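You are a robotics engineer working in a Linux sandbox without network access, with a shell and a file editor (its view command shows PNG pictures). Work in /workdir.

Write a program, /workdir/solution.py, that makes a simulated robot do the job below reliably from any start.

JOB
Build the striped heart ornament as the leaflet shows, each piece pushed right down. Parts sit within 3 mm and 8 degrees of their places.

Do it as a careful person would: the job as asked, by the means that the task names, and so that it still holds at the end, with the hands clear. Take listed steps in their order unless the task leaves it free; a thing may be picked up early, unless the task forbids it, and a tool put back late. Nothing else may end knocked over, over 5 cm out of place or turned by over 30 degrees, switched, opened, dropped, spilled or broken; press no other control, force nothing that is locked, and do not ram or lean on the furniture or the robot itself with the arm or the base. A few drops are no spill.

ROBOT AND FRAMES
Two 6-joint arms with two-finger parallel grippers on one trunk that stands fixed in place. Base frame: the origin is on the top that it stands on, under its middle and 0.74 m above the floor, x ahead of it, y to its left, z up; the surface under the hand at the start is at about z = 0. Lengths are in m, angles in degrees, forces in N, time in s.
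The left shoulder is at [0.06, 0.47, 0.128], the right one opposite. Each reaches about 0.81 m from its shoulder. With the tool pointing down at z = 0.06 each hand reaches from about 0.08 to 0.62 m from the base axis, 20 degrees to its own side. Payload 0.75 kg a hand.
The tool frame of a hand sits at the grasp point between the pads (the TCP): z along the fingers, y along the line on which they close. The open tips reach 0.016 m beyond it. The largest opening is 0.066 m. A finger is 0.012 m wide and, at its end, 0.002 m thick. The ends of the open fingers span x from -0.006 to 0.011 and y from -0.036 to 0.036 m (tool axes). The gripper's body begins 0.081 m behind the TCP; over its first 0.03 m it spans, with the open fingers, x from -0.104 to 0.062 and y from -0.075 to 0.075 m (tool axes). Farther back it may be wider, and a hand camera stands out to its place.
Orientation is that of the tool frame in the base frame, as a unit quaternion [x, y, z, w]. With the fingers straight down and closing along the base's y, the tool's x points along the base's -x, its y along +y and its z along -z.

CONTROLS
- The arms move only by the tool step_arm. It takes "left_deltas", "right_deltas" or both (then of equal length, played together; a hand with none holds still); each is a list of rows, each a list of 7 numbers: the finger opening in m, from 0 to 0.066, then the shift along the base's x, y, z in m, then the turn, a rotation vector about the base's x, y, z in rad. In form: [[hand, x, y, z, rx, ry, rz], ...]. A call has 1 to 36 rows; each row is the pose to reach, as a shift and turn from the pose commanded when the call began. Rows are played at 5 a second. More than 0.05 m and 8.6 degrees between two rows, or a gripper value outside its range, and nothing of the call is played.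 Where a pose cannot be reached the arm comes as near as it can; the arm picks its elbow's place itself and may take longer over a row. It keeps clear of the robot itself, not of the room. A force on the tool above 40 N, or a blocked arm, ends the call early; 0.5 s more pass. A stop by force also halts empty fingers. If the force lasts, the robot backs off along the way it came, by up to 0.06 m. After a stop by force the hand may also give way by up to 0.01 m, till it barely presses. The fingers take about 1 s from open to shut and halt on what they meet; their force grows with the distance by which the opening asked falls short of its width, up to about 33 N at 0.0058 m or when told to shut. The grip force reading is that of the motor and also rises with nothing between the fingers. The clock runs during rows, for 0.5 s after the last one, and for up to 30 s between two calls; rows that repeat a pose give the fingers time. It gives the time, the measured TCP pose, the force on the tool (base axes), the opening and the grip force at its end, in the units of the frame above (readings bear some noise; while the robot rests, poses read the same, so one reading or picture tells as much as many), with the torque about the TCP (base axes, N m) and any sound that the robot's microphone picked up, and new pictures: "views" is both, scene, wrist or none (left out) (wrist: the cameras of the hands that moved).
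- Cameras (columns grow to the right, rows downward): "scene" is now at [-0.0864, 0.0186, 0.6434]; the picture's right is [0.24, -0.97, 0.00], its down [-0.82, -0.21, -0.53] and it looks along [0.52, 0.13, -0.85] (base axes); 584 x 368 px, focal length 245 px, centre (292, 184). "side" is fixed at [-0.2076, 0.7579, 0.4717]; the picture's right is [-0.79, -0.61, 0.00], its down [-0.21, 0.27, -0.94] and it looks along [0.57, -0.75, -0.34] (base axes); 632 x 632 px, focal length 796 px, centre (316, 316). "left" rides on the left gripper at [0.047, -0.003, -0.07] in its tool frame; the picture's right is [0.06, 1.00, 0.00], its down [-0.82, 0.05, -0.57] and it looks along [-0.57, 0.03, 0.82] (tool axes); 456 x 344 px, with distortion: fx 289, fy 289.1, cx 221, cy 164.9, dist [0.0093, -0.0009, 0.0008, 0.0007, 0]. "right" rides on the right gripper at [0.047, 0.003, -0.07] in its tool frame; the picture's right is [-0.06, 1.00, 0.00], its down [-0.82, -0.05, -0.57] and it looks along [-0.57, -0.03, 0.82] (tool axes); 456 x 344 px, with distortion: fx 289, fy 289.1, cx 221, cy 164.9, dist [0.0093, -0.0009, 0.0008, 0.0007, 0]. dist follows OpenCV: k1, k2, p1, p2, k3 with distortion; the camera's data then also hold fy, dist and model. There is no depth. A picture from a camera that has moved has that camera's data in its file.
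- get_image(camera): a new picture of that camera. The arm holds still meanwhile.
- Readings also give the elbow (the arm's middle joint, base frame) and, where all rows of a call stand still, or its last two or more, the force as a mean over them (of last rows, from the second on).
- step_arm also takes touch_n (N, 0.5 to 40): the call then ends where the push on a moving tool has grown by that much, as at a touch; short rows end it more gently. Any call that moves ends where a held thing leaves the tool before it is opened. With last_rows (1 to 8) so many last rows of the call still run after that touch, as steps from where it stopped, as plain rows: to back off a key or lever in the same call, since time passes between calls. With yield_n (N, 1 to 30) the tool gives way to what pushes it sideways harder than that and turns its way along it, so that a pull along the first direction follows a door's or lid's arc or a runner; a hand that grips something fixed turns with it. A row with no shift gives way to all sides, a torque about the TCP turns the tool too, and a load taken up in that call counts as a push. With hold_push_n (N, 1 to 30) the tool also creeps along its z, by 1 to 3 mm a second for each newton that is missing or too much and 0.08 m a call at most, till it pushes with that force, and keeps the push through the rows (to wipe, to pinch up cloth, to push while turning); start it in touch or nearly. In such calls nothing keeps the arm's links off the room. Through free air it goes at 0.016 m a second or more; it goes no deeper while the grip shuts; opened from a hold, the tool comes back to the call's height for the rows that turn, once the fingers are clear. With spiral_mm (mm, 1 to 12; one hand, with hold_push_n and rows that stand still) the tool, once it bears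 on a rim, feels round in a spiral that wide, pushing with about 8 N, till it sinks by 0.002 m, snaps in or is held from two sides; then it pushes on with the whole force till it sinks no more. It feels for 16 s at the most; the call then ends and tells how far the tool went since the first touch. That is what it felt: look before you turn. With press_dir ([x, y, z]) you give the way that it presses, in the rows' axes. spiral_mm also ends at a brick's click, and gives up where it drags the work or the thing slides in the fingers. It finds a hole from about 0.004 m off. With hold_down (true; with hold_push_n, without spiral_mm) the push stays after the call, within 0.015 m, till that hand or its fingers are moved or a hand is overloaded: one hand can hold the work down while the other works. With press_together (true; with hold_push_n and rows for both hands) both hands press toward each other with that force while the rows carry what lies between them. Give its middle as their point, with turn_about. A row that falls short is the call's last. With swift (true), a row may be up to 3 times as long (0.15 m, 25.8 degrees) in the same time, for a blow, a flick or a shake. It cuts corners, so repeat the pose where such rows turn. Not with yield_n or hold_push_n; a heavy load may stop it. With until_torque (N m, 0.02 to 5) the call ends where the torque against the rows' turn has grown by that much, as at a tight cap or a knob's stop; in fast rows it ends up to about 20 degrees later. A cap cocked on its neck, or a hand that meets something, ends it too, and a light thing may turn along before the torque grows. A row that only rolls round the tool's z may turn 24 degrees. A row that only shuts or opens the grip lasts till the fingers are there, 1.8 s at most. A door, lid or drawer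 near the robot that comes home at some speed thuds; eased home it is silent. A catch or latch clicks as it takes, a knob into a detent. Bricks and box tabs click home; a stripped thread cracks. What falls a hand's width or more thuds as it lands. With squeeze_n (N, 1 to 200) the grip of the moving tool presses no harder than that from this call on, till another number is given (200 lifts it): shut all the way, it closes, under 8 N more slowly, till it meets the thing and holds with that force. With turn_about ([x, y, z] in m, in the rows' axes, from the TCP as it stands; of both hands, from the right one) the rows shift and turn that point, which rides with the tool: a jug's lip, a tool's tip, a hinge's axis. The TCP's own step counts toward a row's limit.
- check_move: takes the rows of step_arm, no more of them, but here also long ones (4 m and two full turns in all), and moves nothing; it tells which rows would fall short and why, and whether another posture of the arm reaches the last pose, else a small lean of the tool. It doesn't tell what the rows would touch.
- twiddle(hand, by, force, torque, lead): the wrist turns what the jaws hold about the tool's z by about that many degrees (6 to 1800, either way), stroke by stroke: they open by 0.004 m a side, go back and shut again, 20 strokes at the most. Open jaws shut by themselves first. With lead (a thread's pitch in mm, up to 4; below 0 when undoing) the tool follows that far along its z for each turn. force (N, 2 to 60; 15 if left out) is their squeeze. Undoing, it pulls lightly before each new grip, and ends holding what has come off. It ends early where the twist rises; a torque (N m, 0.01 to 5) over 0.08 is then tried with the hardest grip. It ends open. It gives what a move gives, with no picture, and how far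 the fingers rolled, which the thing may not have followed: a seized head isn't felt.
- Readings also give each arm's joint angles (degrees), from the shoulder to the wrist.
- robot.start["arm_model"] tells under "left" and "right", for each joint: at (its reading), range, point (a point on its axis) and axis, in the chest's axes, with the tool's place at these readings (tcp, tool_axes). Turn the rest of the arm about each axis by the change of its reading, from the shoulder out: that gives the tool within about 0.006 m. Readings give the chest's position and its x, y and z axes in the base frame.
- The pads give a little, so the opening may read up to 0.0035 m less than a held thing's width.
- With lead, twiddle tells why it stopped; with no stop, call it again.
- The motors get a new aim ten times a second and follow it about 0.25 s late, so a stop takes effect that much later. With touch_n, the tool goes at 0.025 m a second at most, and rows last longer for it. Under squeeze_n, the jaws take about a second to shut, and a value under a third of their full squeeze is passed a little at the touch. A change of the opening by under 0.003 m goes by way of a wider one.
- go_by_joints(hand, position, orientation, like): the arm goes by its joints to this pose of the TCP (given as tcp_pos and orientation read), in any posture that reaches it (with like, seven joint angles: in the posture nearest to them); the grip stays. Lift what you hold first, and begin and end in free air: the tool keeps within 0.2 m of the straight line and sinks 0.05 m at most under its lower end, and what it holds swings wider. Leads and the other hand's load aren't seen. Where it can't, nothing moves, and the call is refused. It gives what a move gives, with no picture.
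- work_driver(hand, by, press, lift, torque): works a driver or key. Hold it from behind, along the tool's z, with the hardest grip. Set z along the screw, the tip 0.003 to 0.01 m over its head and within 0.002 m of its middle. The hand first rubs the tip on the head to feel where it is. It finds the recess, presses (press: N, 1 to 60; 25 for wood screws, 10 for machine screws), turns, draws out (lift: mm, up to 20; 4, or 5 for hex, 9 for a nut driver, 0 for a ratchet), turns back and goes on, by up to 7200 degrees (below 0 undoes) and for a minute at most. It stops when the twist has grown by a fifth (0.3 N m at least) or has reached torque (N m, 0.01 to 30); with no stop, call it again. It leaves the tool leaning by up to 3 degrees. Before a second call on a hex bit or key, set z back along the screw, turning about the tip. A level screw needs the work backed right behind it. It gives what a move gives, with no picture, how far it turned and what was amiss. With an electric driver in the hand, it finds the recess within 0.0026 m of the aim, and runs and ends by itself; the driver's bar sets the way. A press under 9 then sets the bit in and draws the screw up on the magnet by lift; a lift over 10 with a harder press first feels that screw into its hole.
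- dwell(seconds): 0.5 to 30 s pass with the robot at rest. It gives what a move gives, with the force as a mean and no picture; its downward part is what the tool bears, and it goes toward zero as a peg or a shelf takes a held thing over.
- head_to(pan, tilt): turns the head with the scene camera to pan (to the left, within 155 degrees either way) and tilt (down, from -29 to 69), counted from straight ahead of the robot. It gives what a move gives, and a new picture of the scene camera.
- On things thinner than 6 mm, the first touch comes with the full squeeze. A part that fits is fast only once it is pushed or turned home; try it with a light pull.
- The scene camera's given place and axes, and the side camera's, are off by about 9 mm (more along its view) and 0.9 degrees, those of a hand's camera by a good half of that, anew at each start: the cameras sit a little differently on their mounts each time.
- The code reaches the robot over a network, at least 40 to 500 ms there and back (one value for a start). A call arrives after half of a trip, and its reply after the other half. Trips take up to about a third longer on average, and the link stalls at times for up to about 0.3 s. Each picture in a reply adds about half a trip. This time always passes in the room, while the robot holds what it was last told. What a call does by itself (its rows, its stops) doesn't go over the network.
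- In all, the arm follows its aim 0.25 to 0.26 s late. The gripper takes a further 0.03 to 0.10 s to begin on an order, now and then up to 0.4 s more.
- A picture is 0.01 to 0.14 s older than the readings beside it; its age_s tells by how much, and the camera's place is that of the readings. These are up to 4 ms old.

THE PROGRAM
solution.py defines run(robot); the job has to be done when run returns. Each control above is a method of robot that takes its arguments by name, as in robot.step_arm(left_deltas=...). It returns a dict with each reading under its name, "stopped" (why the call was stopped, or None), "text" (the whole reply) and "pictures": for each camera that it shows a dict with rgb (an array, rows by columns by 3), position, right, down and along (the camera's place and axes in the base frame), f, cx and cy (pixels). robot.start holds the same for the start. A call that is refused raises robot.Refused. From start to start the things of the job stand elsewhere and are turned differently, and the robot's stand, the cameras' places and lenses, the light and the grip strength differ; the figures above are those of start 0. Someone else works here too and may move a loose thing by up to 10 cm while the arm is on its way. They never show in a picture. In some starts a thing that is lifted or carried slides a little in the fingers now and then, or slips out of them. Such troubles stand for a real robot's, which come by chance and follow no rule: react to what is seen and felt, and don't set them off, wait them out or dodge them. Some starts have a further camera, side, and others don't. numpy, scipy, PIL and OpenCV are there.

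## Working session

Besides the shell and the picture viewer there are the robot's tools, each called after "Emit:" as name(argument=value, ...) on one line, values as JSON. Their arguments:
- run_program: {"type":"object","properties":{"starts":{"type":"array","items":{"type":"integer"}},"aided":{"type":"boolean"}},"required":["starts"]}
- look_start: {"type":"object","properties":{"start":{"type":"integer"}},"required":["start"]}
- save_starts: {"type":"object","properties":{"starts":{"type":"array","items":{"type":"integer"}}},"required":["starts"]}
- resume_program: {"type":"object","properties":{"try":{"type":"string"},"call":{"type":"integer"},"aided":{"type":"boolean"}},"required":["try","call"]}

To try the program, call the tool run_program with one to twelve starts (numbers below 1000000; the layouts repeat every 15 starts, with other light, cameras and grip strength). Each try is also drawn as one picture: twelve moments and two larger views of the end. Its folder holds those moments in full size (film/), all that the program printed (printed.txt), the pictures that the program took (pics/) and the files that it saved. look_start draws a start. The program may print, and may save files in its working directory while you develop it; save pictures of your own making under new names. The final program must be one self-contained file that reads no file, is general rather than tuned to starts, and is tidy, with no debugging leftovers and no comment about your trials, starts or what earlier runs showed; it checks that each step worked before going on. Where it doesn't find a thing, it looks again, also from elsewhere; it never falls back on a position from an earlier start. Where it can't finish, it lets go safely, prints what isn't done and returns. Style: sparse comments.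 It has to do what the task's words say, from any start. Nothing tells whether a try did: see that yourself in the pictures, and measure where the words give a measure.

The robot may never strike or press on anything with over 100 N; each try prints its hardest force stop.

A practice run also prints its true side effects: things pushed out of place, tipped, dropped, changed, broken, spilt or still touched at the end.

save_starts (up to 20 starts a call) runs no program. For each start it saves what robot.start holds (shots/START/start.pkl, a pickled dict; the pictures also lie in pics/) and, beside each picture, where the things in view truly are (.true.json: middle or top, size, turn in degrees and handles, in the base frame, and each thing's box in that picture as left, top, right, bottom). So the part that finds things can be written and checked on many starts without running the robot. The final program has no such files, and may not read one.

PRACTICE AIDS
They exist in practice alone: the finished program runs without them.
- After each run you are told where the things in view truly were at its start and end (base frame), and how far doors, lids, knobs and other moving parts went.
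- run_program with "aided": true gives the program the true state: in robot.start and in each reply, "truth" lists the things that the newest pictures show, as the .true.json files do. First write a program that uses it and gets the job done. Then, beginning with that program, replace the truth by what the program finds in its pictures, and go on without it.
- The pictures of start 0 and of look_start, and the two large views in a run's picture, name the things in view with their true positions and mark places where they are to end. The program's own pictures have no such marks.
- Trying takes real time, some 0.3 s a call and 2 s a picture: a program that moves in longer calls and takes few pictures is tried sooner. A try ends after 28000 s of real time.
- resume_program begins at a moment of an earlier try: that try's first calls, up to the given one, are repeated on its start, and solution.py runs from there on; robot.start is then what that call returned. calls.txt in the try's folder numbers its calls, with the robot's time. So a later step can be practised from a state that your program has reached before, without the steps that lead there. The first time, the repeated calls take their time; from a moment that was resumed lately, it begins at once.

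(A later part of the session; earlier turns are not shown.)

```bash
cd /workdir; cat src/a_geometry.py src/b_kinematics.py
```

```text
"""Builds the striped heart ornament.

Wire models of the parts are fitted to every picture. One filter estimates the parts' poses
together with the errors of the arms and cameras, and all moves are planned in that estimate.
Poses are 4 x 4 matrices in metres, angles are in degrees, and shapes are drawn in millimetres.
"""
import heapq
import itertools
from collections import namedtuple
from functools import cached_property

import cv2
import numpy as np
from scipy.spatial import ConvexHull

MM = 0.001
DEG = np.pi / 180
HANDS = ("left", "right")
OTHER = {"left": "right", "right": "left"}
SIDE = {"left": 1, "right": -1}
norm = np.linalg.norm


class Setback(Exception):
    """A step did not work and has to be tried anew."""


# ---------------------------------------------------------------- poses

def shift(x=0.0, y=0.0, z=0.0):
    T = np.eye(4)
    T[:3, 3] = x, y, z
    return T


def turn(axis, angle):
    i, j = {"x": (1, 2), "y": (2, 0), "z": (0, 1)}[axis]
    T = np.eye(4)
    T[i, i] = T[j, j] = np.cos(angle * DEG)
    T[j, i] = np.sin(angle * DEG)
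    T[i, j] = -T[j, i]
    return T


def nudge(twist):
    T = shift(*twist[:3])
    T[:3, :3] = cv2.Rodrigues(np.array(twist[3:], float))[0]
    return T


def twist_of(T):
    return np.r_[T[:3, 3], cv2.Rodrigues(T[:3, :3].copy())[0].ravel()]


def angle_between(A, B):
    return np.arccos(np.clip((np.sum(A[:3, :3] * B[:3, :3]) - 1) / 2, -1, 1)) / DEG


def distance(A, B):
    return norm(A[:3, 3] - B[:3, 3])


def heading(T):
    return np.arctan2(T[1, 0], T[0, 0]) / DEG


def inv(T):
    U = np.eye(4)
    U[:3, :3] = T[:3, :3].T
    U[:3, 3] = -T[:3, 3] @ T[:3, :3]
    return U


def apply(T, points):
    return points @ T[:3, :3].T + T[:3, 3]


def adjoint(T):
    A = np.zeros((6, 6))
    A[:3, :3] = A[3:, 3:] = T[:3, :3]
    A[:3, 3:] = np.cross(T[:3, 3], T[:3, :3].T).T
    return A


def between(A, B, share):
    return A @ nudge(share * twist_of(inv(A) @ B))


def unit(v):
    return v / np.maximum(norm(v, axis=-1, keepdims=True), 1e-12)


def spread(x, y, z, roll, pitch, yaw):
    return np.r_[np.array([x, y, z]) * MM, np.array([roll, pitch, yaw]) * DEG]


def sigmoid(x):
    return 0.5 + 0.5 * np.tanh(x / 2)


# ---------------------------------------------------------------- shapes

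def rectangle(a, b, z, x=0, y=0):
    return np.array([[x + a, y + b, z], [x - a, y + b, z], [x - a, y - b, z], [x + a, y - b, z]], float)


def oval(a, b, z, corners=32):
    t = np.arange(corners) * 2 * np.pi / corners
    return np.c_[a * np.cos(t), b * np.sin(t), np.full(corners, z)]


def box(xs, ys, zs):
    return np.array(list(itertools.product(xs, ys, zs)), float)


class Solid:
    """The convex hull of some corners."""

    def __init__(self, *corners):
        self.corners = np.concatenate(corners) * MM
        hull = ConvexHull(self.corners)
        low, high = self.corners.min(0), self.corners.max(0)
        bounds = np.r_[np.c_[np.eye(3), -high], np.c_[-np.eye(3), low]]
        self.planes = np.unique(np.r_[hull.equations, bounds].round(6), axis=0)
        self.triangles = self.corners[hull.simplices]
        self.centre = (low + high) / 2
        self.radius = norm(self.corners - self.centre, axis=1).max()

    @cached_property
    def skin(self):
        points, spacing = [], max(4 * MM, self.radius / 12)
        for a, b, c in self.triangles:
            n = int(3 * max(norm(a - b), norm(b - c), norm(c - a)) / spacing) + 1
            i, j = np.triu_indices(n + 1)
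            points.append(a + np.outer(i / n, b - a) + np.outer(1 - j / n, c - a))
        points = np.concatenate(points)
        keep = np.unique((points / spacing).round(), axis=0, return_index=True)[1]
        return np.r_[self.corners, points[keep]]

    def blocks(self, eye, points, margin):
        height = self.planes[:, :3] @ eye + self.planes[:, 3] - margin
        slope = (points - eye) @ self.planes[:, :3].T + 1e-12
        t = -height / slope
        return np.where(slope < 0, t, 0).max(1) < np.where(slope > 0, t, 1).min(1)


BODY, HOLE, BORE, TRIM = range(4)


class Shape:
    """Solids, and points along their edges with the normals and widths of the two faces there."""

    def __init__(self, rests=(np.eye(4),), twins=(np.eye(4), turn("z", 180)), step=2.5, rounding=0.3):
        self.rests, self.twins, self.step, self.rounding = rests, twins, step, rounding
        self.solids, self.edges, self.passage = [], [], None

    def edge(self, a, b, faces, widths, outward, kind):
        count = max(1, round(norm(b - a) / (self.step if norm(b - a) > 15 else 1.5)))
        sharp = kind in (HOLE, BORE) or faces[0] @ faces[1] < 0.8
        rest = np.r_[unit(b - a), faces[0], faces[1], unit(outward), np.array(widths) * MM, sharp, kind]
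        self.edges += [np.r_[(a + (b - a) * (k + 0.5) / count) * MM, rest] for k in range(count)]

    def loft(self, A, B, kind=BODY, caps=(True, True)):
        centre = (A.mean(0) + B.mean(0)) / 2
        up = unit(B.mean(0) - centre)
        N = unit(np.cross(np.roll(A, -1, 0) - A, B - A))
        N *= np.sign(((A - centre) * N).sum(1))[:, None]
        sides = norm(np.roll(A, -1, 0) - A, axis=1)
        for i in range(len(A)):
            for ring, cap, there in ((A, -up, caps[0]), (B, up, caps[1])):
                if there:
                    across = unit(N[i - 1] - up * (N[i - 1] @ up))
                    widths = norm(B[i] - A[i]), np.ptp(ring @ across)
                    self.edge(ring[i - 1], ring[i], (N[i - 1], cap), widths, N[i - 1] + cap, kind)
            self.edge(A[i], B[i], (N[i - 1], N[i]), sides[[i - 1, i]], N[i - 1] + N[i], kind)
        self.solids.append(Solid(A, B))
        return self

    def hole(self, rim, kind=HOLE):
        face = np.array([0, 0, np.sign(rim[0, 2]) * (1 if kind == HOLE else -1)])
        for a, b in zip(np.roll(rim, 1, 0), rim):
            self.edge(a, b, (face, face), (12, 12), rim.mean(0) - (a + b) / 2, kind)
        return self

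    def bore(self, rim):
        """A hole right through, so that the far rim shows within the near one."""
        rims = rim, rim * [1, 1, -1]
        for end, kind in itertools.product(rims, (HOLE, BORE)):
            self.hole(end, kind)
        self.passage = Solid(*rims)
        return self

    @cached_property
    def table(self):
        return np.array(self.edges)

    @cached_property
    def stretch(self):
        """Numbers the stretches of edge whose points share their errors."""
        key = np.c_[self.table[:, :3] / (16 * self.step * MM), 1.4 * self.table[:, 12:15], self.table[:, 18]]
        return np.unique(key.round() + 0, axis=0, return_inverse=True)[1].ravel()

    @cached_property
    def corners(self):
        return np.concatenate([solid.corners for solid in self.solids])

    @cached_property
    def radius(self):
        return norm(self.corners, axis=1).max()

    def foot(self, T):
        return apply(T, self.corners)[:, 2].min()

    def at(self, T):
        return [(solid, T) for solid in self.solids]


def slat_shape(bottom, top, tenons=False):
    shape = Shape(rests=[turn("x", a) for a in (0, 90, 180)])
    shape.loft(rectangle(bottom / 2, 11, -11.5), rectangle(top / 2, 11, 11.5))
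    if not tenons:
        return shape.bore(rectangle(6.5, 6.5, 11.5))
    shape.hole(rectangle(6.5, 6.5, -11.5))
    for x in (-42.3, 42.3):
        shoulder = rectangle(11.9, 4.15, 21.7, x)
        shape.loft(rectangle(11.9, 4.15, 11.5, x), shoulder, TRIM)
        shape.loft(shoulder, rectangle(9.9, 2.3, 23.5, x), TRIM, (False, True))
    return shape


def lobe_shape():
    t = np.linspace(0, np.pi, 25)
    arc = np.c_[41.5 * np.cos(t), np.full(25, -11), 40 * np.sin(t) - 20]
    return Shape(rests=[turn("x", a) for a in (0, 90, 180)]).loft(arc, arc + [0, 22, 0])


def upright_twins(step):
    return [turn("z", a) @ turn("x", b) for b in (0, 180) for a in range(0, 360, step)]


def dowel_shape():
    shape = Shape(rests=[np.eye(4), turn("y", 90)], twins=upright_twins(90), rounding=0)
    shape.loft(rectangle(6, 6, -78.5), rectangle(6, 6, 78.5))
    for end in (-1, 1):
        shape.loft(rectangle(6, 6, 78.5 * end), rectangle(4, 4, 80.5 * end), caps=(False, True))
    return shape


def spool_shape():
    shape = Shape(rests=[np.eye(4), turn("y", 90)], twins=upright_twins(30))
    for radius, low, high in ((16.15, -17, -8), (11.2, -8, 8), (16.15, 8, 17)):
        shape.loft(oval(radius, radius, low), oval(radius, radius, high))
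    return shape.bore(oval(9, 9, 17))


def leaflet_shape():
    shape = Shape(twins=[np.eye(4)], step=10)
    sheet = np.array([[0, -210, 0], [0, 210, 0], [191, 210, 264], [191, -210, 264]], float)
    shape.loft(sheet, sheet + [1.6, 0, -1.2])
    shape.solids.append(Solid(sheet + [2, 0, 0], box([193], (-210, 210), [0])))
    return shape


def finger_shape(side):
    """A finger whose pad lies at y = 0, with the edges that its own camera sees."""
    mirror = np.array([1.0, side, 1])
    shape = Shape(rounding=0)
    shape.solids.append(Solid(*[mirror * ring for ring in (
        box((-3, 9), (0, 2.5), [16]), box((-15, 18), (2, 16), [-16]),
        box((-27, 30), (4, 27), [-50]), box((-22, 24), (4, 29), [-72]))]))
    for a, b, outward in (((-1.1, 0.1, 16), (8.8, 0.1, 16), (0, -1, 0)),
                          ((-1.1, 0.1, 16), (-12, 2.9, -16), (-1, -1, 0)),
                          ((8.8, 2, 16), (15.4, 15.4, -16), (1, 0, 0))):
        faces = np.array([[0, 0, 1], [0, 0, -1]])
        shape.edge(mirror * a, mirror * b, faces, (10, 10), mirror * outward, BODY)
    return shape


BOARD_TOP = 9 * MM
BOARD = Shape(step=10).loft(rectangle(360, 150, 0), rectangle(360, 150, 9), TRIM)
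HOLDER = Shape(twins=upright_twins(90)).loft(rectangle(20, 20, -10), rectangle(20, 20, 10))
BASE = Shape().loft(oval(80, 55, -16, 64), oval(80, 55, 16, 64)).hole(rectangle(6.2, 6.2, 16))
LEAFLET = leaflet_shape()
FINGERS = {side: finger_shape(side) for side in (1, -1)}
# ---------------------------------------------------------------- arm geometry

SHOULDER = {hand: shift(0.06, 0.47 * SIDE[hand], 0.128) for hand in HANDS}
UPPER_ARM = (0.05955, 0.3)
FOREARM = 0.3
WRIST = 0.19974
JOINT_AXES = "zyyxyx"
LINKS = [np.eye(4), np.eye(4), shift(UPPER_ARM[0], 0, UPPER_ARM[1]) @ turn("y", -90),
         shift(0.2), shift(FOREARM - 0.2), shift(0.105)]
FLANGE = shift(WRIST - 0.105) @ turn("y", 90)
LINK_MASS = np.array([0, 0.79, 0.32, 0.41, 0.115, 0.6])
LINK_CENTRE = np.array([[0, 0, 0], [20, 0, 226], [105, 0, 0], [51, 0, 0], [47, 0, 10], [8, 0, 25]]) * MM
JOINT_LOW = np.array([-130, -60, 38, -150, 14, -170])
JOINT_HIGH = np.array([130, 67, 165, 150, 122, 170])

PAD = shift(3.5 * MM, 0, 9 * MM)
PALM = [Solid(box((-27, 31), (-77, 77), (-72, -100))),
        Solid(box((-40, 30), (-32, 32), (-80, -225))),
        Solid(box([-105], (-23, 23), [-95]), box([-115], (-23, 23), [-117]), box([-75], (-23, 23), [-137]),
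              box([-38], (-23, 23), (-112, -132))),
        Solid(box((42, 62), (-10, 10), (-70, -92)), box([25], (-6, 6), (-80, -92)))]


def joint_frames(hand, q):
    T, frames = SHOULDER[hand], []
    for link, axis, angle in zip(LINKS, JOINT_AXES, q):
        T = T @ link @ turn(axis, angle)
        frames.append(T)
    return np.array(frames)


def tool_at(hand, q):
    return joint_frames(hand, q)[-1] @ FLANGE


def joints_for(hand, T):
    """The elbow-up posture for a tool pose; a pose out of reach gives a straight elbow."""
    wrist = T[:3, 3] - WRIST * T[:3, 2] - SHOULDER[hand][:3, 3]
    a, b, span = np.hypot(*UPPER_ARM), FOREARM, norm(wrist)
    lean = np.arctan2(np.hypot(*wrist[:2]), wrist[2])
    upper = lean - np.arccos(np.clip((a * a + span * span - b * b) / (2 * a * span), -1, 1))
    lower = (lean + np.arccos(np.clip((b * b + span * span - a * a) / (2 * b * span), -1, 1))) / DEG
    waist = np.arctan2(wrist[1], wrist[0]) / DEG
    shoulder = (upper - np.arctan2(*UPPER_ARM)) / DEG
    R = turn("y", 90 - lower) @ turn("z", -waist) @ T @ turn("y", -90)
    hand_angles = np.arctan2([R[1, 0], np.hypot(R[1, 0], R[2, 0]), R[0, 1]], [-R[2, 0], R[0, 0], R[0, 2]])
    return np.r_[waist, shoulder, lower - shoulder, hand_angles / DEG]


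def joint_margin(q):
    bracket_to_forearm = 100 + 0.4 * (180 - abs(q[5])) - q[4]
    return min(np.minimum(q - JOINT_LOW, JOINT_HIGH - q).min(), bracket_to_forearm)


def joint_screws(hand, q):
    """Each joint's twist in the base frame, and the torque of gravity about it."""
    frames = joint_frames(hand, q)
    points = frames[:, :3, 3]
    axes = np.array([T[:3, "xyz".index(axis)] for T, axis in zip(frames, JOINT_AXES)])
    centres = np.array([apply(T, c) for T, c in zip(frames, LINK_CENTRE)])
    moments = np.array([LINK_MASS[i:] @ (centres[i:] - points[i]) for i in range(6)])
    return points, axes, (np.cross(moments, [0, 0, -9.81]) * axes).sum(1)


def hand_solids(T, opening):
    fingers = [(shape.solids[0], T @ shift(y=side * opening / 2)) for side, shape in FINGERS.items()]
    return fingers + [(solid, T) for solid in PALM]


LIMBS = {1: Solid(box((-30, 30), (-45, 45), [0]), box((-30, 85), (-45, 45), [325])),
         2: Solid(box((-25, 90), (-42, 42), (-30, 30)), box([320], (-33, 33), (-30, 30)))}


def limb_solids(hand, q):
    frames = joint_frames(hand, q)
    return [(solid, frames[joint]) for joint, solid in LIMBS.items()]


class Reading:
    """An arm's pose and opening as its motors tell them, and the slack in its joints just then."""

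    def __init__(self, hand, tool, opening, before=None):
        self.hand, self.tool, self.opening = hand, tool, opening
        self.q = joints_for(hand, tool)
        self.slack = before.slack * np.exp(-norm(self.q - before.q) / 25) if before else np.zeros(6)

    @cached_property
    def screws(self):
        return joint_screws(self.hand, self.q)


def read_tool(reply, hand):
    quaternion = unit(np.array(reply[hand + "_orientation"]))
    rotation = 2 * np.arctan2(norm(quaternion[:3]), quaternion[3]) * unit(quaternion[:3])
    return nudge(np.r_[reply[hand + "_tcp_pos"], rotation])


def read_camera(picture):
    u, _, v = np.linalg.svd(np.c_[picture["right"], picture["down"], picture["along"]])
    T = shift(*picture["position"])
    T[:3, :3] = u @ v
    return T
```

```bash
cd /workdir; cat src/e_room.py src/f_arms.py src/g_pieces.py
```

```text
# ---------------------------------------------------------------- free room and routes

WIDE = 0.066
AMPLE = 0.025
PARKED = {hand: shift(0.27, 0.5 * SIDE[hand], 0.27) @ turn("z", 30 * SIDE[hand]) @ turn("y", 180) for hand in HANDS}
TRUNK = [Solid(oval(58, 58, 0, 12), oval(58, 58, 90, 12)),
         Solid(oval(28, 28, 80, 8), oval(28, 28, 650, 8) - [100, 0, 0]),
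         *[Solid(*[oval(r, r, z, 12) + [60, y, 0] for r, z in ((105, 0), (75, 160))]) for y in (-470, 470)]]
FLOOR = Solid(box((-500, 1000), (-1000, 1000), (-100, 9)))
UNSEEN = Solid(box([0], (-250, 250), (-100, 175)), box((270, 1000), (-460, 460), (-100, 175)))
OUTSKIRTS = [Solid(box(xs, side * np.array(ys), (-100, top))) for side in (1, -1)
             for xs, ys, top in (((-500, 1000), (360, 1000), 55), ((540, 1000), (480, 1000), 260),
                                 ((-500, 1000), (645, 1000), 1000))]


class Obstacles:
    def __init__(self, solids):
        self.planes = [solid.planes @ inv(T) for solid, T in solids]
        self.stack = np.concatenate(self.planes)
        self.starts = np.cumsum([0] + [len(planes) for planes in self.planes[:-1]])

    def gap(self, solids, least=AMPLE):
        for solid, T in solids:
            stack = self.stack @ T
            apart = np.maximum.reduceat((solid.corners @ stack[:, :3].T).min(0) + stack[:, 3], self.starts)
            for k in np.flatnonzero(apart < least):
                planes = self.planes[k] @ T
                least = min(least, (solid.skin @ planes[:, :3].T + planes[:, 3]).max(1).min())
        return least


class Room:
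    """The room in which one hand may move."""

    def __init__(self, world, hand, without=(), planned=(), other_parked=False):
        self.hand, self.zeros = hand, world.mean[world.slots["arm", hand]][:6] / DEG
        other = OTHER[hand]
        tool = PARKED[other] if other_parked else world.tool(other)
        solids = [(solid, np.eye(4)) for solid in TRUNK] + list(planned)
        solids += hand_solids(tool, world.readings[other].opening) + limb_solids(other, joints_for(other, tool))
        for thing in world.known():
            if thing.hand != hand and thing not in without and thing.shape is not BOARD:
                solids += thing.shape.at(world.pose(thing))
        self.things = Obstacles(solids)
        self.ground = Obstacles([(solid, np.eye(4)) for solid in OUTSKIRTS + [FLOOR if world.surveyed else UNSEEN]])

    def reaches(self, T, margin=0):
        q = joints_for(self.hand, T)
        return min(joint_margin(q), joint_margin(q - self.zeros)) > margin

    def gap(self, T, opening, load=(), low=False):
        """The hand's clearance, up to AMPLE; if low, its fingers and load may come down to the bench."""
        return self.posture_gap(joints_for(self.hand, T), opening, load, low) if self.reaches(T) else -1.0

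    def posture_gap(self, q, opening, load=(), low=False):
        T = tool_at(self.hand, q)
        upper_arm, forearm = limb_solids(self.hand, q)
        parts = [(solid, T @ U) for solid, U in load] + hand_solids(T, opening) + [forearm]
        return self.things.gap(parts, self.ground.gap(parts[len(load) + 2 if low else 0:] + [upper_arm]))

    def route(self, start, goal, opening, load=(), widening=0.1):
        """The postures of the shortest way found between two tool poses that widens from its ends, or None."""
        ends = [joints_for(self.hand, T) for T in (start, goal)]
        tight = [(self.posture_gap(q, opening, load) - 2 * MM, T) for q, T in zip(ends, (start, goal))]

        def clear(q):
            T = tool_at(self.hand, q)
            need = min([AMPLE] + [gap + max(widening, -10 * gap) * distance(T, end) for gap, end in tight])
            return self.posture_gap(q, opening, load) >= need

        def length(a, b):
            return norm((a - b) * [1, 1, 1, 0.4, 0.5, 0.25])

        chance = np.random.default_rng(0)
        stops = [start, goal, PARKED[self.hand]] + [tool_at(self.hand, q) for q in np.linspace(*ends, 5)[1:-1]]
        vias = [shift(z=z) @ T for T in stops for z in (0.04, 0.09, 0.15, 0.22)] + [T @ shift(z=-0.07) for T in stops]
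        vias += [shift(*chance.uniform([-0.15, -0.2, 0], [0.15, 0.2, 0.25])) @ T for T in stops * 10]
        nodes = ends + list(filter(clear, [joints_for(self.hand, T) for T in vias if self.reaches(T)]))
        queue, reached = [(0, 0, (0, 0))], set()
        while queue:
            _, way, path = heapq.heappop(queue)
            a, b = nodes[path[-2]], nodes[path[-1]]
            if path[-1] in reached or not all(map(clear, np.linspace(a, b, int(length(a, b) / 2) + 2)[1:-1])):
                continue
            if path[-1] == 1:
                return [nodes[k] for k in path[1:]]
            reached.add(path[-1])
            for k, q in enumerate(nodes):
                further = way + length(b, q) + 5
                heapq.heappush(queue, (further + length(q, ends[1]), further, path + (k,)))
        return None


def viewpoints(mount, point, reach):
    """Tool poses that show a point just beyond the fingertips."""
    sight = unit(np.array([0, -0.2, 1]))
    back = inv(shift(*apply(mount, reach * sight)))
    return [shift(*point) @ turn("z", azimuth) @ turn("y", 180 + tilt) @ back
            for azimuth in range(0, 360, 15) for tilt in (-15, 0, 20, 40, 55, 65)]
# ---------------------------------------------------------------- moving

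class Arms:
    """Moves the tools to true poses. Each move starts from the reading, which makes up for the last one's lag."""

    def __init__(self, robot, world):
        self.robot, self.world = robot, world
        self.opening = {hand: WIDE for hand in HANDS}

    def held(self, hand):
        return next((thing for thing in self.world.known() if thing.hand == hand), None)

    def send(self, hand, poses, views="wrist"):
        origin = self.world.readings[hand].tool
        while poses:
            count = len(poses) if len(poses) <= 36 else 30
            batch, poses = poses[:count], poses[count:]
            rows = [[self.opening[hand], *(T - origin)[:3, 3].tolist(), *twist_of(T @ inv(origin))[3:].tolist()]
                    for T in batch]
            try:
                reply = self.robot.step_arm(**{hand + "_deltas": rows}, views="none" if poses else views)
            except self.robot.Refused as refusal:
                raise Setback(f"a move was refused: {refusal}")
            pictures, origin, thing = self.world.take(reply), batch[-1], self.held(hand)
            if thing and self.world.readings[hand].opening < 5 * MM:
                self.world.lose(thing)
                raise Setback(f"the {thing.name} slipped out of the fingers")
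            if reply["stopped"]:
                raise Setback(reply["stopped"])
        return pictures

    def follow(self, hand, poses, views):
        return self.send(hand, [self.world.as_read(hand, T) for T in poses + poses[-1:]], views)

    def straight(self, hand, *goals, step=0.01, views="wrist"):
        poses = [self.world.tool(hand)]
        for goal in goals:
            start = poses[-1]
            count = int(max(distance(start, goal) / step, angle_between(start, goal) / 3)) + 1
            poses += [between(start, goal, k / count) for k in range(1, count + 1)]
        return self.follow(hand, poses[1:], views)

    def rise(self, hand, height, views="wrist"):
        count = int(abs(height) / (0.008 if height > 0 else 0.003)) + 1
        heights = np.r_[np.arange(1, count + 1), count] * height / count
        return self.send(hand, [shift(z=z) @ self.world.readings[hand].tool for z in heights], views)

    def steer(self, hand, point, offset):
        """Shifts a point that rides with the tool; sideways by tipping the wrist, which has little friction."""
        tool, read = self.world.tool(hand), self.world.readings[hand].tool
        lever = point - apply(tool, np.array([0, 0, -WRIST]))
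        tip = np.clip(np.array([-offset[1], offset[0], 0]) / lever[2], -1.2 * DEG, 1.2 * DEG)
        wrist = apply(read, np.array([0, 0, -WRIST]))
        goal = shift(z=offset[2] - np.cross(tip, lever)[2]) @ nudge(np.r_[wrist, tip]) @ shift(*-wrist) @ read
        return self.send(hand, [between(read, goal, share) for share in (0.4, 0.8, 1, 1)])

    def bulk(self, hand):
        thing = self.held(hand)
        return max(self.opening[hand], self.world.readings[hand].opening), thing.shape.at(thing.pose) if thing else ()

    def back_out(self, hand):
        """Leaves a tight place straight up or, if the hand is empty and that is freer, straight back."""
        room, start = Room(self.world, hand), self.world.tool(hand)
        directions = [np.array([0, 0, 1])] + [-start[:3, 2]] * (not self.held(hand))
        ways = [[shift(*length * way) @ start for length in np.linspace(0.01, 0.07, 7)] for way in directions]
        freest = max(ways, key=lambda way: sum(room.gap(T, *self.bulk(hand)) for T in way))
        self.straight(hand, freest[-1], views="none")

    def find_route(self, hand, goal, opening):
        room = Room(self.world, hand)
        for _ in range(4):
            start = self.world.tool(hand)
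            if opening and not self.held(hand) and room.gap(start, WIDE) > 0.01:
                self.opening[hand] = float(opening)
            gap = room.posture_gap(joints_for(hand, start), *self.bulk(hand))
            for least, widening in ((MM, 0.1), (AMPLE, 0.03)):
                route = gap >= least and room.route(start, goal, *self.bulk(hand), widening)
                if route:
                    return route
            if gap >= AMPLE:
                break
            self.back_out(hand)
        raise Setback(f"the {hand} arm finds no clear way")

    def travel(self, hand, goal, views="wrist", opening=None):
        route, poses = self.find_route(hand, goal, opening), []
        for a, b in zip(route, route[1:]):
            fine = [tool_at(hand, q) for q in np.linspace(a, b, 11)]
            rows = 10 * max(max(distance(A, B) / 0.03, angle_between(A, B) / 7) for A, B in zip(fine, fine[1:]))
            speeds = np.r_[0.3, 0.7, np.ones(max(0, int(rows) - 1)), 0.7, 0.3]
            poses += [tool_at(hand, a + (b - a) * share) for share in speeds.cumsum() / speeds.sum()]
        return self.follow(hand, poses, views)

    def park(self, hand):
        if distance(self.world.tool(hand), PARKED[hand]) > 0.05:
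            self.travel(hand, PARKED[hand], "none")

    def grip(self, hand, opening, views="none"):
        self.opening[hand] = float(min(opening, WIDE))
        return self.send(hand, [self.world.readings[hand].tool] * 3, views)

    def picture(self, camera):
        return self.world.take(self.robot.get_image(camera=camera))
# ---------------------------------------------------------------- pieces and ways to hold them

Grip = namedtuple("Grip", "pose width")
Pick = namedtuple("Pick", "hand twin grip opening way")
Goal = namedtuple("Goal", "cost seat twin")
Meeting = namedtuple("Meeting", "place twin grip")
TILTS = (-45, -30, -15, 0, 10, 20, 30, 40, 50, 60)
PLAY = 0.02
LIFT = 0.028


class Piece(Thing):
    """A part of the ornament. It slides down over its support, or into it, by its stroke to a seat on the base."""

    def __init__(self, name, shape, colour, height, stroke, support, grips, places=(0,)):
        super().__init__(name, shape, colour)
        self.seats = [shift(x * MM, 0, height * MM) for x in places]
        self.stroke, self.support = stroke * MM, support
        self.seat = self.width = None
        self.lifts, self.balked, self.accessible = 0, False, False
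        self.sole = np.array([0, 0, shape.foot(np.eye(4))])
        own = Obstacles(shape.at(np.eye(4)))
        self.grips = [grip for grip in grips if own.gap(hand_solids(grip.pose, grip.width + 9 * MM)) > 4 * MM]


def grips(width, pads, faces=(0,), tilts=TILTS):
    """The wrist leans towards the piece's x by the tilt, with the camera on top."""
    return [Grip(turn("x", face) @ shift(x * MM, 0, z * MM) @ turn("y", 180 + tilt) @ inv(PAD), width * MM)
            for face in faces for x, z in pads for tilt in tilts]


def make_pieces(base):
    dowel = Piece("dowel", dowel_shape(), None, 74.5, 22, base,
                  grips(12, [(-2, 0), (-2, 45), (3.5, 0), (3.5, 45)], tilts=(50, 60, 72, 90, 108)))
    pieces = [dowel, Piece("spool", spool_shape(), None, 33, 139, dowel,
                           grips(32, [(-4, 12)], tilts=(0, 25, 48, 52, 56, 60, 70, 90)))]
    widths = (26, 70, 110, 142, 162, 168)
    for k, colour in enumerate(("purple", "blue", "white", "teal", "pink")):
        bottom, top = widths[k:k + 2]
        ways = grips(22, [(0, 2.5), (12, 2.5), (min(45, 0.28 * top), 2.5)])
        ways += grips(22, [(0, 1), (min(30, 0.4 * bottom), 1)], [180])
        ways += grips(23, [(min(x, 0.4 * bottom), 1.5) for x in (0, 12, 30)], [90, 270])
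        pieces.append(Piece(f"{colour} slat", slat_shape(bottom, top, colour == "pink"), colour,
                            61.5 + 23 * k, 105 - 23 * k, dowel, ways))
    ways = grips(22, [(0, 0), (12, 0), (22, -2)]) + grips(22, [(0, 6), (20, 8)], [180])
    ways += grips(40, [(0, 1.5)], [90, 270])
    return pieces + [Piece(f"{which} red lobe", lobe_shape(), "red", 185, 12, pieces[-1], ways, (-42, 42))
                     for which in ("first", "second")]


def free_seats(world, piece):
    taken = [other.seat for other in world.things if isinstance(other, Piece) and other.seat is not None]
    return [seat for seat in piece.seats if all(distance(seat, other) > MM for other in taken)]


def tightness(gap):
    return (max(0.018 - gap, 0) / 0.005) ** 2 + (max(0.008 - gap, 0) / MM) ** 2 if gap > 2.5 * MM else np.inf


def awkwardness(piece, grasp):
    """How badly a tool pose, in the frame of the upright piece, suits putting it in."""
    pad, tilt = (grasp @ PAD)[:3, 3], np.arctan2(grasp[2, 0], -grasp[2, 2]) / DEG
    if abs(grasp[2, 1]) > 0.2 or not 5 < tilt < 78 or norm(pad[:2]) > 0.027:
        return np.inf
    return (max(30 - tilt, 0) / 12) ** 2 + tilt / 40 + (norm(pad) / 0.018) ** 2


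class Planner:
    """Finds ways to get one piece to its seat: at once, or by way of a free spot or of the other hand."""

    def __init__(self, world, piece, base, board, built=()):
        self.world, self.piece, self.base, self.board = world, piece, base, board
        planned = [part for other in built for seat in other.seats for part in other.shape.at(base.pose @ seat)]
        self.rooms = {hand: Room(world, hand, [piece, *built], planned, other_parked=True) for hand in HANDS}
        self.bench = Obstacles([(FLOOR, shift(z=-BOARD_TOP))] + BOARD.at(board.pose))
        self.upright = [twin for twin in piece.shape.twins if twin[2, 2] > 0.5]
        self.seats = free_seats(world, piece)

    @cached_property
    def when_due(self):
        """The planner for the time when the earlier pieces are in."""
        earlier = self.world.things[:self.world.things.index(self.piece)]
        built = [other for other in earlier if isinstance(other, Piece) and other.seat is None]
        return Planner(self.world, self.piece, self.base, self.board, built) if built else self

    def goal(self, hand, grip, margin=3):
        room, best = self.rooms[hand], Goal(np.inf, None, None)
        awkward = awkwardness(self.piece, grip.pose)
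        for seat, twin in itertools.product(self.seats, self.upright):
            down = self.base.pose @ seat @ twin @ grip.pose
            way = [shift(z=z) @ down for z in np.linspace(0, self.piece.stroke + 0.03, 4)]
            if awkward < best.cost and all(room.reaches(T, margin) for T in way):
                q = joints_for(hand, down)
                cost = awkward + tightness(min(room.gap(T, grip.width + 0.03, low=True) for T in way))
                cost += (max(65 - q[2], 0) / 15) ** 2 + (max(35 - q[4], q[4] - 90, 0) / 15) ** 2
                best = min(best, Goal(cost, seat, twin), key=lambda goal: goal.cost)
        return best

    @cached_property
    def goal_costs(self):
        swings = [PAD @ turn("y", angle) @ inv(PAD) for angle in (-3, 3)]
        return {hand: [max(self.goal(hand, Grip(grip.pose @ swing, grip.width)).cost for swing in swings)
                       for grip in self.piece.grips] for hand in HANDS}

    def access(self, hand, grip, pose, lift=LIFT):
        """The cost of gripping the piece where it has this pose, the opening for it, and the shifts that lead away."""
        room, T, best = self.rooms[hand], pose @ grip.pose, (np.inf, None, None)
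        if T[2, 2] > -0.3 or not room.reaches(T, 3):
            return best
        load, own = self.piece.shape.at(inv(grip.pose)), Obstacles(self.piece.shape.at(pose))
        resting = min(room.things.gap(self.piece.shape.at(pose)) - MM, 8 * MM)
        outward = unit((pose - self.base.pose)[:3, 3] * [1, 1, 0])
        for opening, direction in itertools.product((PLAY, 0.6 * PLAY), ([0, 0, 1], -T[:3, 2], outward + [0, 0, 1])):
            extra, opening = 2 * (opening < PLAY), grip.width + opening
            if best[0] <= extra or self.bench.gap(hand_solids(T, opening)[:2]) < 0:
                continue
            way = [np.array([0, 0, lift]) + share * 0.08 * unit(np.array(direction)) for share in (0, 0.33, 0.67, 1)]
            cost = extra + tightness(room.gap(T, opening, low=True))
            for U in [shift(*step) @ T for step in way]:
                if cost < best[0]:
                    free = room.things.gap([(solid, U @ V) for solid, V in load]) > resting
                    cost = max(cost, extra + tightness(room.gap(U, opening, low=True))) if free else np.inf
            steps = np.r_[np.linspace(0, way[0], 4), np.linspace(way[0], way[-1], 9)]
            if cost < best[0] and all(own.gap(hand_solids(shift(*step) @ T, opening)) > 4 * MM for step in steps):
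                best = cost, opening, (way[0], way[-1])
        return best

    def pick(self, lift=LIFT):
        """The cost and plan of the best grip; the more often the piece was lifted in vain, the more they vary."""
        options, chance = [], np.random.default_rng(self.piece.lifts)
        for hand, twin in itertools.product(HANDS, self.piece.shape.twins):
            for grip, goal_cost in zip(self.piece.grips, self.goal_costs[hand]):
                T = self.piece.pose @ twin @ grip.pose
                if T[2, 2] < -0.3 and self.rooms[hand].reaches(T, 3):
                    upright = grip.pose[2, 2] < -0.4
                    onward = min(goal_cost, (9 if upright else 14) + norm((grip.pose @ PAD)[:3, 3]) / 0.05)
                    onward += (max(60 - joints_for(hand, T)[2], 0) / 20) ** 2
                    onward += chance.uniform(0, max(self.piece.lifts - 1, 0))
                    options.append((onward, not upright and goal_cost == np.inf, hand, twin, grip))
        best, least = None, np.inf
        for onward, handed_over, hand, twin, grip in sorted(options, key=lambda option: option[0]):
            if onward < least:
                cost, opening, way = self.access(hand, grip, self.piece.pose @ twin, lift)
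                if handed_over and cost + onward < least:
                    cost += self.meeting(hand, grip)[0]
                if cost + onward < least:
                    best, least = Pick(hand, twin, grip, opening, way), cost + onward
        return least, best

    def spot(self, hand, grip, rests):
        """A pose on the board in which to leave the piece for a better grip, and the way there."""
        shape, here = self.piece.shape, self.world.pose(self.piece)
        lying = [rest @ twin for rest in rests for twin in shape.twins if (rest @ twin @ grip.pose)[2, 2] < -0.3]
        if not lying:
            return None
        rest = min(lying, key=lambda T: (T @ grip.pose)[2, 2])
        easy = [(taker, other) for taker, costs in self.when_due.goal_costs.items()
                for other, cost in zip(self.piece.grips, costs) if cost < min(costs) + 0.5]
        grid = itertools.product(np.linspace(-0.3, 0.3, 16), np.linspace(-0.1, 0.1, 6), range(0, 360, 30))
        poses = [shift(x, y, BOARD_TOP - shape.foot(rest)) @ turn("z", angle) @ rest for x, y, angle in grid]
        poses = [self.board.pose @ T for T in poses if (np.abs(apply(T, shape.corners)[:, :2]) < [0.32, 0.14]).all()]
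        best, least = None, np.inf
        for T in sorted(poses, key=lambda T: distance(T, here) + angle_between(T, here) * MM):
            if least > 0.5 and self.rooms[hand].things.gap(shape.at(T)) > 0.015:
                cost, opening, way = self.access(hand, grip, shift(z=3 * MM) @ T)
                if cost < least and rest[2, 2] > 0.5:
                    cost += min([self.when_due.access(taker, other, T @ twin)[0]
                                 for taker, other in easy for twin in self.upright] + [20])
                if cost < least:
                    best, least = (T, opening, way), cost
        return best

    def meeting(self, giver, grip):
        """The cost of handing the piece over, where to hold it for that, and the taker's grip."""
        taker, load = OTHER[giver], self.piece.shape.at(inv(grip.pose))
        giving = Obstacles([part for back, play in ((0, 0), (0, 0.012), (0.02, 0.012), (0.05, 0.012))
                            for part in hand_solids(grip.pose @ shift(z=-back), grip.width + play)])
        options = []
        for twin in self.piece.shape.twins:
            for other, goal_cost in zip(self.piece.grips, self.goal_costs[taker]):
                if other.pose[2, 2] < -0.4 and other.pose[2, 0] > 0.3:
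                    gap = min(giving.gap(hand_solids(twin @ other.pose @ shift(z=-back), other.width + play))
                              for back, play in ((0, 0), (0, PLAY), (0.025, PLAY)))
                    options.append((tightness(gap) + min(goal_cost, 7), twin, other))
        places = [shift(x, y, z) @ turn("z", yaw) @ turn("y", pitch) @ turn("x", roll)
                  for z in (0.16, 0.24, 0.34) for x, y in ((0.3, 0.12), (0.3, -0.12), (0.17, 0), (0.3, 0))
                  for pitch in (0, -30, 30) for yaw in (90, -90) for roll in range(0, 360, 30)]
        for cost, twin, other in sorted(options, key=lambda option: option[0])[:6]:
            for T in places if cost < np.inf else ():
                tools = {giver: T @ grip.pose, taker: T @ twin @ other.pose}
                ways = [(hand, U @ shift(z=-back)) for hand, U in tools.items() for back in (0, 0.07)]
                if (all(self.rooms[hand].reaches(U, 6) for hand, U in ways)
                        and all(self.rooms[hand].gap(U, WIDE) >= AMPLE for hand, U in ways)
                        and self.rooms[giver].gap(tools[giver], WIDE, load) >= AMPLE and arms_apart(tools)):
                    return cost, Meeting(T, twin, other)
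        return np.inf, None


def arms_apart(tools):
    limbs = {hand: limb_solids(hand, joints_for(hand, T)) for hand, T in tools.items()}
    return all(Obstacles(limbs[OTHER[hand]]).gap(limbs[hand] + hand_solids(T, WIDE)) >= AMPLE
               for hand, T in tools.items())
```

```bash
cd /workdir; cat src/i_job.py
```

```text
# ---------------------------------------------------------------- building

GRIPPED = spread(2, 0.4, 2, 0.6, 3, 0.6)
CREEP = spread(0.3, 0.05, 0.3, 0.1, 0.4, 0.1)
UNCHECKED = spread(0.7, 0.7, 1, 0.7, 0.7, 2)
AIMS = np.array([[0, 0, 0], [0, 0, 0], [1.3, 0, 0], [-1.3, 0, 0], [0, 1.3, 0], [0, -1.3, 0]]) * MM
TOLERANCE = 2 * MM


class Builder(Scout):
    def planner(self, piece):
        return Planner(self.world, piece, self.base, self.board)

    def sight(self, piece, views):
        """Follows a piece that is about to be gripped, or was just let go."""
        sighting, expected = self.world.see(views)[piece], piece.pose
        if sighting.count > 20 and quality(sighting) < LIKELY:
            if quality(self.world.choose(views, piece, [expected], LOOSE)) < LIKELY + 0.1:
                piece.pose = expected
                if not piece.hand:
                    self.world.lose(piece)
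                    raise Setback(f"the {piece.name} is not where it was")

    def grasp(self, piece, hand, twin, grip, opening, way):
        """Comes in by the shifts of the way, from the last to the first, and shuts the fingers on the piece."""
        arms, world, (near, far) = self.arms, self.world, way

        def target(step):
            return shift(*step) @ world.pose(piece) @ twin @ grip.pose

        world.loosen(piece, 0.2 * LOOSE)
        planned = target(far)
        views = arms.travel(hand, planned, opening=opening)
        for step in ((near + far) / 2, near, near / 3, 0 * near, 0 * near, 0 * near):
            self.sight(piece, views)
            if distance(planned, target(far)) > 0.012 or angle_between(planned, target(far)) > 12:
                raise Setback(f"the {piece.name} has shifted")
            views = arms.straight(hand, target(step), step=0.01 if step.any() else 0.004)
            if distance(world.tool(hand), target(0 * near)) < 2 * MM:
                break
        grasp = inv(world.pose(piece) @ twin) @ world.tool(hand)
        arms.grip(hand, 0)
        if not -6 * MM < world.readings[hand].opening - grip.width < 3 * MM:
            arms.grip(hand, opening)
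            if not piece.hand:
                world.lose(piece)
            arms.straight(hand, *[shift(*step) @ world.tool(hand) for step in way], views="none")
            raise Setback(f"the fingers missed the {piece.name}")
        # the fingers centre and square the piece
        slide = twist_of(inv(grip.pose @ PAD) @ grasp @ PAD) * [1, 0, 1, 0, 1, 0]
        held = PAD @ inv(grip.pose @ PAD @ nudge(slide))
        self.hold(piece, hand, held, GRIPPED)
        piece.width = grip.width

    def give(self, piece, deviations):
        """How a held piece may move, and about what. The camera looks along the dowel and cannot judge that way."""
        pad = inv(piece.pose) @ PAD
        return (deviations * [1, 1, 0.1, 1, 1, 1], shift(*pad[:3, 3])) if piece is self.dowel else (deviations, pad)

    def hold(self, piece, hand, pose, deviations):
        piece.pose = pose
        self.world.put(piece, pose, *self.give(piece, deviations), hand)

    def feel(self, piece, views, shaken=False):
        """Follows the piece in the hand, which may have slid."""
        world = self.world
        world.loosen(piece, *self.give(piece, 0.5 * GRIPPED if shaken else CREEP))
        sightings = world.see(views)
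        self.check_base(sightings)
        if quality(sightings[piece]) < SURE + 0.1 and self.clearance(piece) > MM:
            views = views[:1] + self.arms.picture("scene")
            world.choose(views, piece, world.slides(views, piece), *self.give(piece, GRIPPED), favour=0.05)

    def clearance(self, piece):
        """How far the piece is above the mouth of its support."""
        seat = self.seat_under(piece, self.world.pose(piece))
        return np.inf if seat is None else self.height(piece) - (self.base.pose @ seat)[2, 3] - piece.stroke

    def pick(self, piece):
        _, plan = self.planner(piece).pick(LIFT - min(self.clearance(piece), 0))
        piece.lifts += 1
        if plan is None:
            piece.lost = piece.lifts % 4 == 1
            raise Setback(f"the {piece.name} cannot be gripped where it lies")
        self.arms.park(OTHER[plan.hand])
        self.grasp(piece, *plan)
        piece.origin = tool = self.world.tool(plan.hand)
        self.arms.rise(plan.hand, plan.way[0][2] + 0.01, "none")
        self.feel(piece, self.arms.straight(plan.hand, shift(*plan.way[1]) @ tool), shaken=True)

    def carry(self, piece, pose, head=False):
        views = self.arms.travel(piece.hand, pose @ inv(piece.pose))
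        self.feel(piece, views + (self.arms.picture("scene") if head else []), shaken=True)

    def bring(self, piece, pose):
        self.feel(piece, self.arms.straight(piece.hand, pose @ inv(piece.pose)))

    def let_go(self, piece, opening):
        hand = piece.hand
        self.world.put(piece, self.world.pose(piece), 0.4 * LOOSE)
        self.arms.grip(hand, opening)

    def set_down(self, piece, pose, opening, way):
        hand, (near, far) = piece.hand, way
        self.carry(piece, shift(*far) @ pose)
        for step in (near, near / 3):
            self.bring(piece, shift(*step) @ pose)
        self.press(piece, pose[2, 3] - 0.012, 3 * MM)
        self.let_go(piece, opening)
        self.sight(piece, self.arms.straight(hand, *[shift(*step) @ self.world.tool(hand) for step in way]))

    def hand_over(self, piece, meeting):
        giver, taker, width = piece.hand, OTHER[piece.hand], piece.width
        self.carry(piece, meeting.place)
        self.bring(piece, meeting.place)
        back = -(meeting.place @ meeting.twin @ meeting.grip.pose)[:3, 2]
        self.grasp(piece, taker, meeting.twin, meeting.grip, meeting.grip.width + PLAY, (0.035 * back, 0.09 * back))
        self.arms.grip(giver, width + 0.012)
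        self.arms.straight(giver, self.world.tool(giver) @ shift(z=-0.07), views="none")
        self.arms.park(giver)
        self.feel(piece, self.arms.picture(taker), shaken=True)

    def height(self, piece):
        return self.world.pose(piece)[2, 3]

    def press(self, piece, lowest, push=5 * MM):
        """Lowers the held piece till the soft arm lags by the push, eases off, and tells whether it was stopped."""
        lag = 0
        while lag < push and self.height(piece) > lowest:
            before = self.height(piece)
            self.arms.rise(piece.hand, -3 * MM)
            sunk = before - self.height(piece)
            lag = lag + 3 * MM - sunk if sunk < 2 * MM else 0
        if lag >= push:
            self.feel(piece, self.arms.rise(piece.hand, lag))
        return lag >= push

    def mouth(self, piece, seat):
        """The piece's pose as it meets its support."""
        return piece.support.pose @ shift(z=piece.stroke) @ inv(piece.support.seat) @ seat

    def enter(self, piece, seat, aim):
        """Steers the piece down onto its support and a little way on; tells whether it went on."""
        def miss():
            return apply(self.mouth(piece, seat), piece.sole + aim) - apply(self.world.pose(piece), piece.sole)

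        for height in (0.022, 0.014):
            self.bring(piece, shift(z=height) @ self.mouth(piece, seat))
        for height in (0.009, 0.006, 0.0045, 0.0035, 0.003, 0.003, 0.003):
            sole = apply(self.world.pose(piece), piece.sole)
            self.feel(piece, self.arms.steer(piece.hand, sole, np.r_[miss()[:2], min(miss()[2] + height, 0)]))
            if angle_between(self.world.pose(piece), self.mouth(piece, seat)) > 5:
                return False
            if miss()[2] > -6 * MM and norm(miss()[:2]) < 0.6 * MM:
                break
        stopped = self.press(piece, self.mouth(piece, seat)[2, 3] - 6.5 * MM, 6.5 * MM)
        if not stopped:
            self.feel(piece, self.arms.picture(piece.hand))
        return miss()[2] > 5 * MM

    def slide_home(self, piece, seat):
        hand, home = piece.hand, self.base.pose @ seat
        while self.height(piece) - home[2, 3] > 7 * MM:
            before = self.height(piece) - home[2, 3]
            left = max(before - 0.02, 4 * MM)
            self.arms.straight(hand, shift(z=left) @ home @ inv(piece.pose), step=0.004)
            if self.height(piece) - home[2, 3] > (before + left) / 2 + MM:
                break
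        self.press(piece, home[2, 3] - 0.012)
        return self.height(piece) - home[2, 3] < np.clip(piece.stroke - 8 * MM, 4.5 * MM, 14 * MM)

    def count_in(self, piece, seat):
        piece.seat = seat
        if piece is self.dowel:
            piece.pose = self.base.pose @ seat
        self.unsettle()

    def release(self, piece, seat):
        """Lets go of a seated piece; a top piece first pulls the stack upright, as the dowel has play."""
        hand, home = piece.hand, self.base.pose @ seat
        for _ in range(5 if piece in self.pieces[-3:] else 0):
            offset = (home - self.world.pose(piece))[:3, 3] * [1, 1, 0]
            if norm(offset) < 0.7 * MM:
                break
            self.world.see(self.arms.steer(hand, self.world.pose(piece)[:3, 3], offset))
        self.let_go(piece, piece.width + PLAY)
        self.count_in(piece, seat)
        self.arms.rise(hand, piece.stroke + 0.03, "none")

    def insert(self, piece, goal):
        arms, world, hand = self.arms, self.world, piece.hand
        held = piece.pose @ inv(goal.twin)
        self.hold(piece, hand, held, 0.5 * GRIPPED)
        above = shift(z=0.035) @ self.mouth(piece, goal.seat)
        tool = above @ inv(piece.pose)
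        back, aside = -unit(tool[:3, 2] * [1, 1, 0]), tool[:3, 1] * -np.sign(tool[0, 1])
        self.carry(piece, shift(*0.035 * (back + aside)) @ above, head=True)
        for aim in AIMS:
            if angle_between(piece.pose, held) > 6 or distance(piece.pose, held) > 8 * MM:
                return
            self.bring(piece, above)
            entered = self.enter(piece, goal.seat, aim)
            self.unsettle()
            if entered and self.slide_home(piece, goal.seat):
                break
            self.withdraw(piece)
        else:
            piece.balked = True
            raise Setback(f"the {piece.name} does not go on")
        self.release(piece, goal.seat)
        views = arms.travel(hand, shift(*0.02 * back) @ shift(z=0.04 - 0.7 * piece.sole[2]) @ tool)
        if quality(world.see(views + arms.picture("scene"))[piece]) < 0.45:
            self.count_out(piece)

    def count_out(self, piece):
        piece.seat = None
        self.world.lose(piece)
        raise Setback(f"the {piece.name} is not on its seat")

    def withdraw(self, piece):
        """Lifts a held piece straight off its support, if it is on it."""
        for _ in range(3):
            if self.clearance(piece) < 0.012:
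                self.arms.rise(piece.hand, 0.04 - self.clearance(piece), "none")
        self.feel(piece, self.arms.picture(piece.hand) + self.arms.picture("scene"), shaken=True)

    def fetch(self, piece, *later):
        self.review(piece)
        seat = self.seat_under(piece, piece.pose)
        if seat is not None and distance(piece.pose, self.base.pose @ seat) < 4 * MM and any(
                angle_between(piece.pose @ twin, self.base.pose @ seat) < 16 for twin in piece.shape.twins):
            self.count_in(piece, seat)
            self.push_down(piece)
        else:
            self.pick(next(filter(self.hemmed_in, later), piece))

    def hemmed_in(self, piece):
        """Whether a piece had better be moved now, as the ornament will come to stand in the way of it."""
        if piece.accessible or piece.pose is None or piece.lifts > 1 or distance(piece.pose, self.base.pose) > 0.22:
            return False
        planner = self.planner(piece)
        later, _ = planner.when_due.pick()
        piece.accessible = later < 14
        now, plan = (np.inf, None) if piece.accessible else planner.pick()
        return now + 4 < later and planner.spot(plan.hand, plan.grip, piece.shape.rests[:1]) is not None

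    def deliver(self, piece):
        self.arms.park(OTHER[piece.hand])
        planner, grip = self.planner(piece), Grip(inv(piece.pose), piece.width)
        goal, balked, piece.balked = planner.goal(piece.hand, grip, margin=0), piece.balked, False
        if goal.cost < 16 * piece.lifts and planner.when_due is planner and not balked:
            return self.insert(piece, goal)
        spot = planner.spot(piece.hand, grip, piece.shape.rests[:1] if piece is not self.dowel else [])
        meeting = None if spot else planner.meeting(piece.hand, grip)[1]
        if meeting:
            return self.hand_over(piece, meeting)
        spot = spot or planner.spot(piece.hand, grip, piece.shape.rests[piece is self.dowel:])
        if spot:
            return self.set_down(piece, *spot)
        piece.lifts += 1
        raise Setback(f"no better grip on the {piece.name} is to be had")

    def push_down(self, piece):
        """Takes hold of a piece on its seat again, to press and centre it."""
        seat, piece.seat = piece.seat, None
        _, plan = self.planner(piece).pick(LIFT + piece.stroke)
        piece.seat = seat
        if plan:
            self.arms.park(OTHER[plan.hand])
            piece.seat = None
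            self.grasp(piece, *plan)
            self.feel(piece, self.arms.picture(plan.hand))
            self.press(piece, (self.base.pose @ seat)[2, 3] - 0.012)
            self.release(piece, seat)

    def inspect(self):
        """How far each piece is from its place, as both hands see it."""
        middle = apply(self.base.pose, np.array([0, 0, 0.11]))
        self.unsettle(UNCHECKED)
        views = [view for hand in HANDS for view in self.close_views(middle, 0.32, 0.55, [hand])] + self.overview()
        self.unsettle(UNCHECKED)
        sightings = self.world.see(views)
        for lobe in self.pieces[-2:]:
            if quality(sightings[lobe]) < LIKELY:
                self.count_out(lobe)
        return {piece: distance(piece.pose, self.base.pose @ piece.seat) for piece in self.pieces}

    def recover(self):
        for hand in HANDS:
            if not self.arms.held(hand):
                if not self.arms.opening[hand]:
                    self.arms.grip(hand, max(self.world.readings[hand].opening + 0.012, 0.03))
                if self.world.tool(hand)[2, 3] < 0.1:
                    self.arms.back_out(hand)
        for piece in filter(None, map(self.arms.held, HANDS)):
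            self.withdraw(piece)

    def build(self):
        """Works till the ornament is whole or patience runs out; returns what is not done."""
        setbacks, touch_ups, troubled = 0, 0, False
        while setbacks < 30 and max(piece.lifts for piece in self.pieces) < 12:
            waiting = sorted((piece for piece in self.pieces if piece.seat is None), key=lambda piece: not piece.hand)
            try:
                if troubled:
                    self.recover()
                troubled = False
                if self.board.pose is None:
                    self.survey()
                elif self.base.lost:
                    self.find_base()
                elif waiting and waiting[0].hand:
                    self.deliver(waiting[0])
                elif waiting:
                    self.fetch(*waiting)
                else:
                    errors = self.inspect()
                    if max(errors.values()) < TOLERANCE or touch_ups == 4:
                        return [f"the {piece.name} is {error / MM:.0f} mm off"
                                for piece, error in errors.items() if error > 3 * MM]
                    touch_ups += 1
                    self.push_down(max(self.pieces[-2:], key=errors.get))
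            except Setback:
                setbacks, troubled = setbacks + 1, True
        missing = [f"the {piece.name} is not in place" for piece in self.pieces if piece.seat is None]
        return missing or ["the ornament could not be checked"]

    def clear_away(self, hand):
        piece = self.arms.held(hand)
        if piece:
            self.withdraw(piece)
            rests = piece.shape.rests[piece is self.dowel:]
            spot = self.planner(piece).spot(hand, Grip(inv(piece.pose), piece.width), rests)
            if spot:
                self.set_down(piece, *spot)
            else:
                self.arms.park(hand)
                self.press(piece, 0, 3 * MM)
                self.let_go(piece, WIDE)
        self.arms.park(hand)


def run(robot):
    builder = Builder(robot)
    for fault in builder.build():
        print("Not done:", fault)
    for hand in HANDS * 2:
        try:
            builder.clear_away(hand)
        except Setback as reason:
            print(f"The {hand} hand is not clear: {reason}")
```

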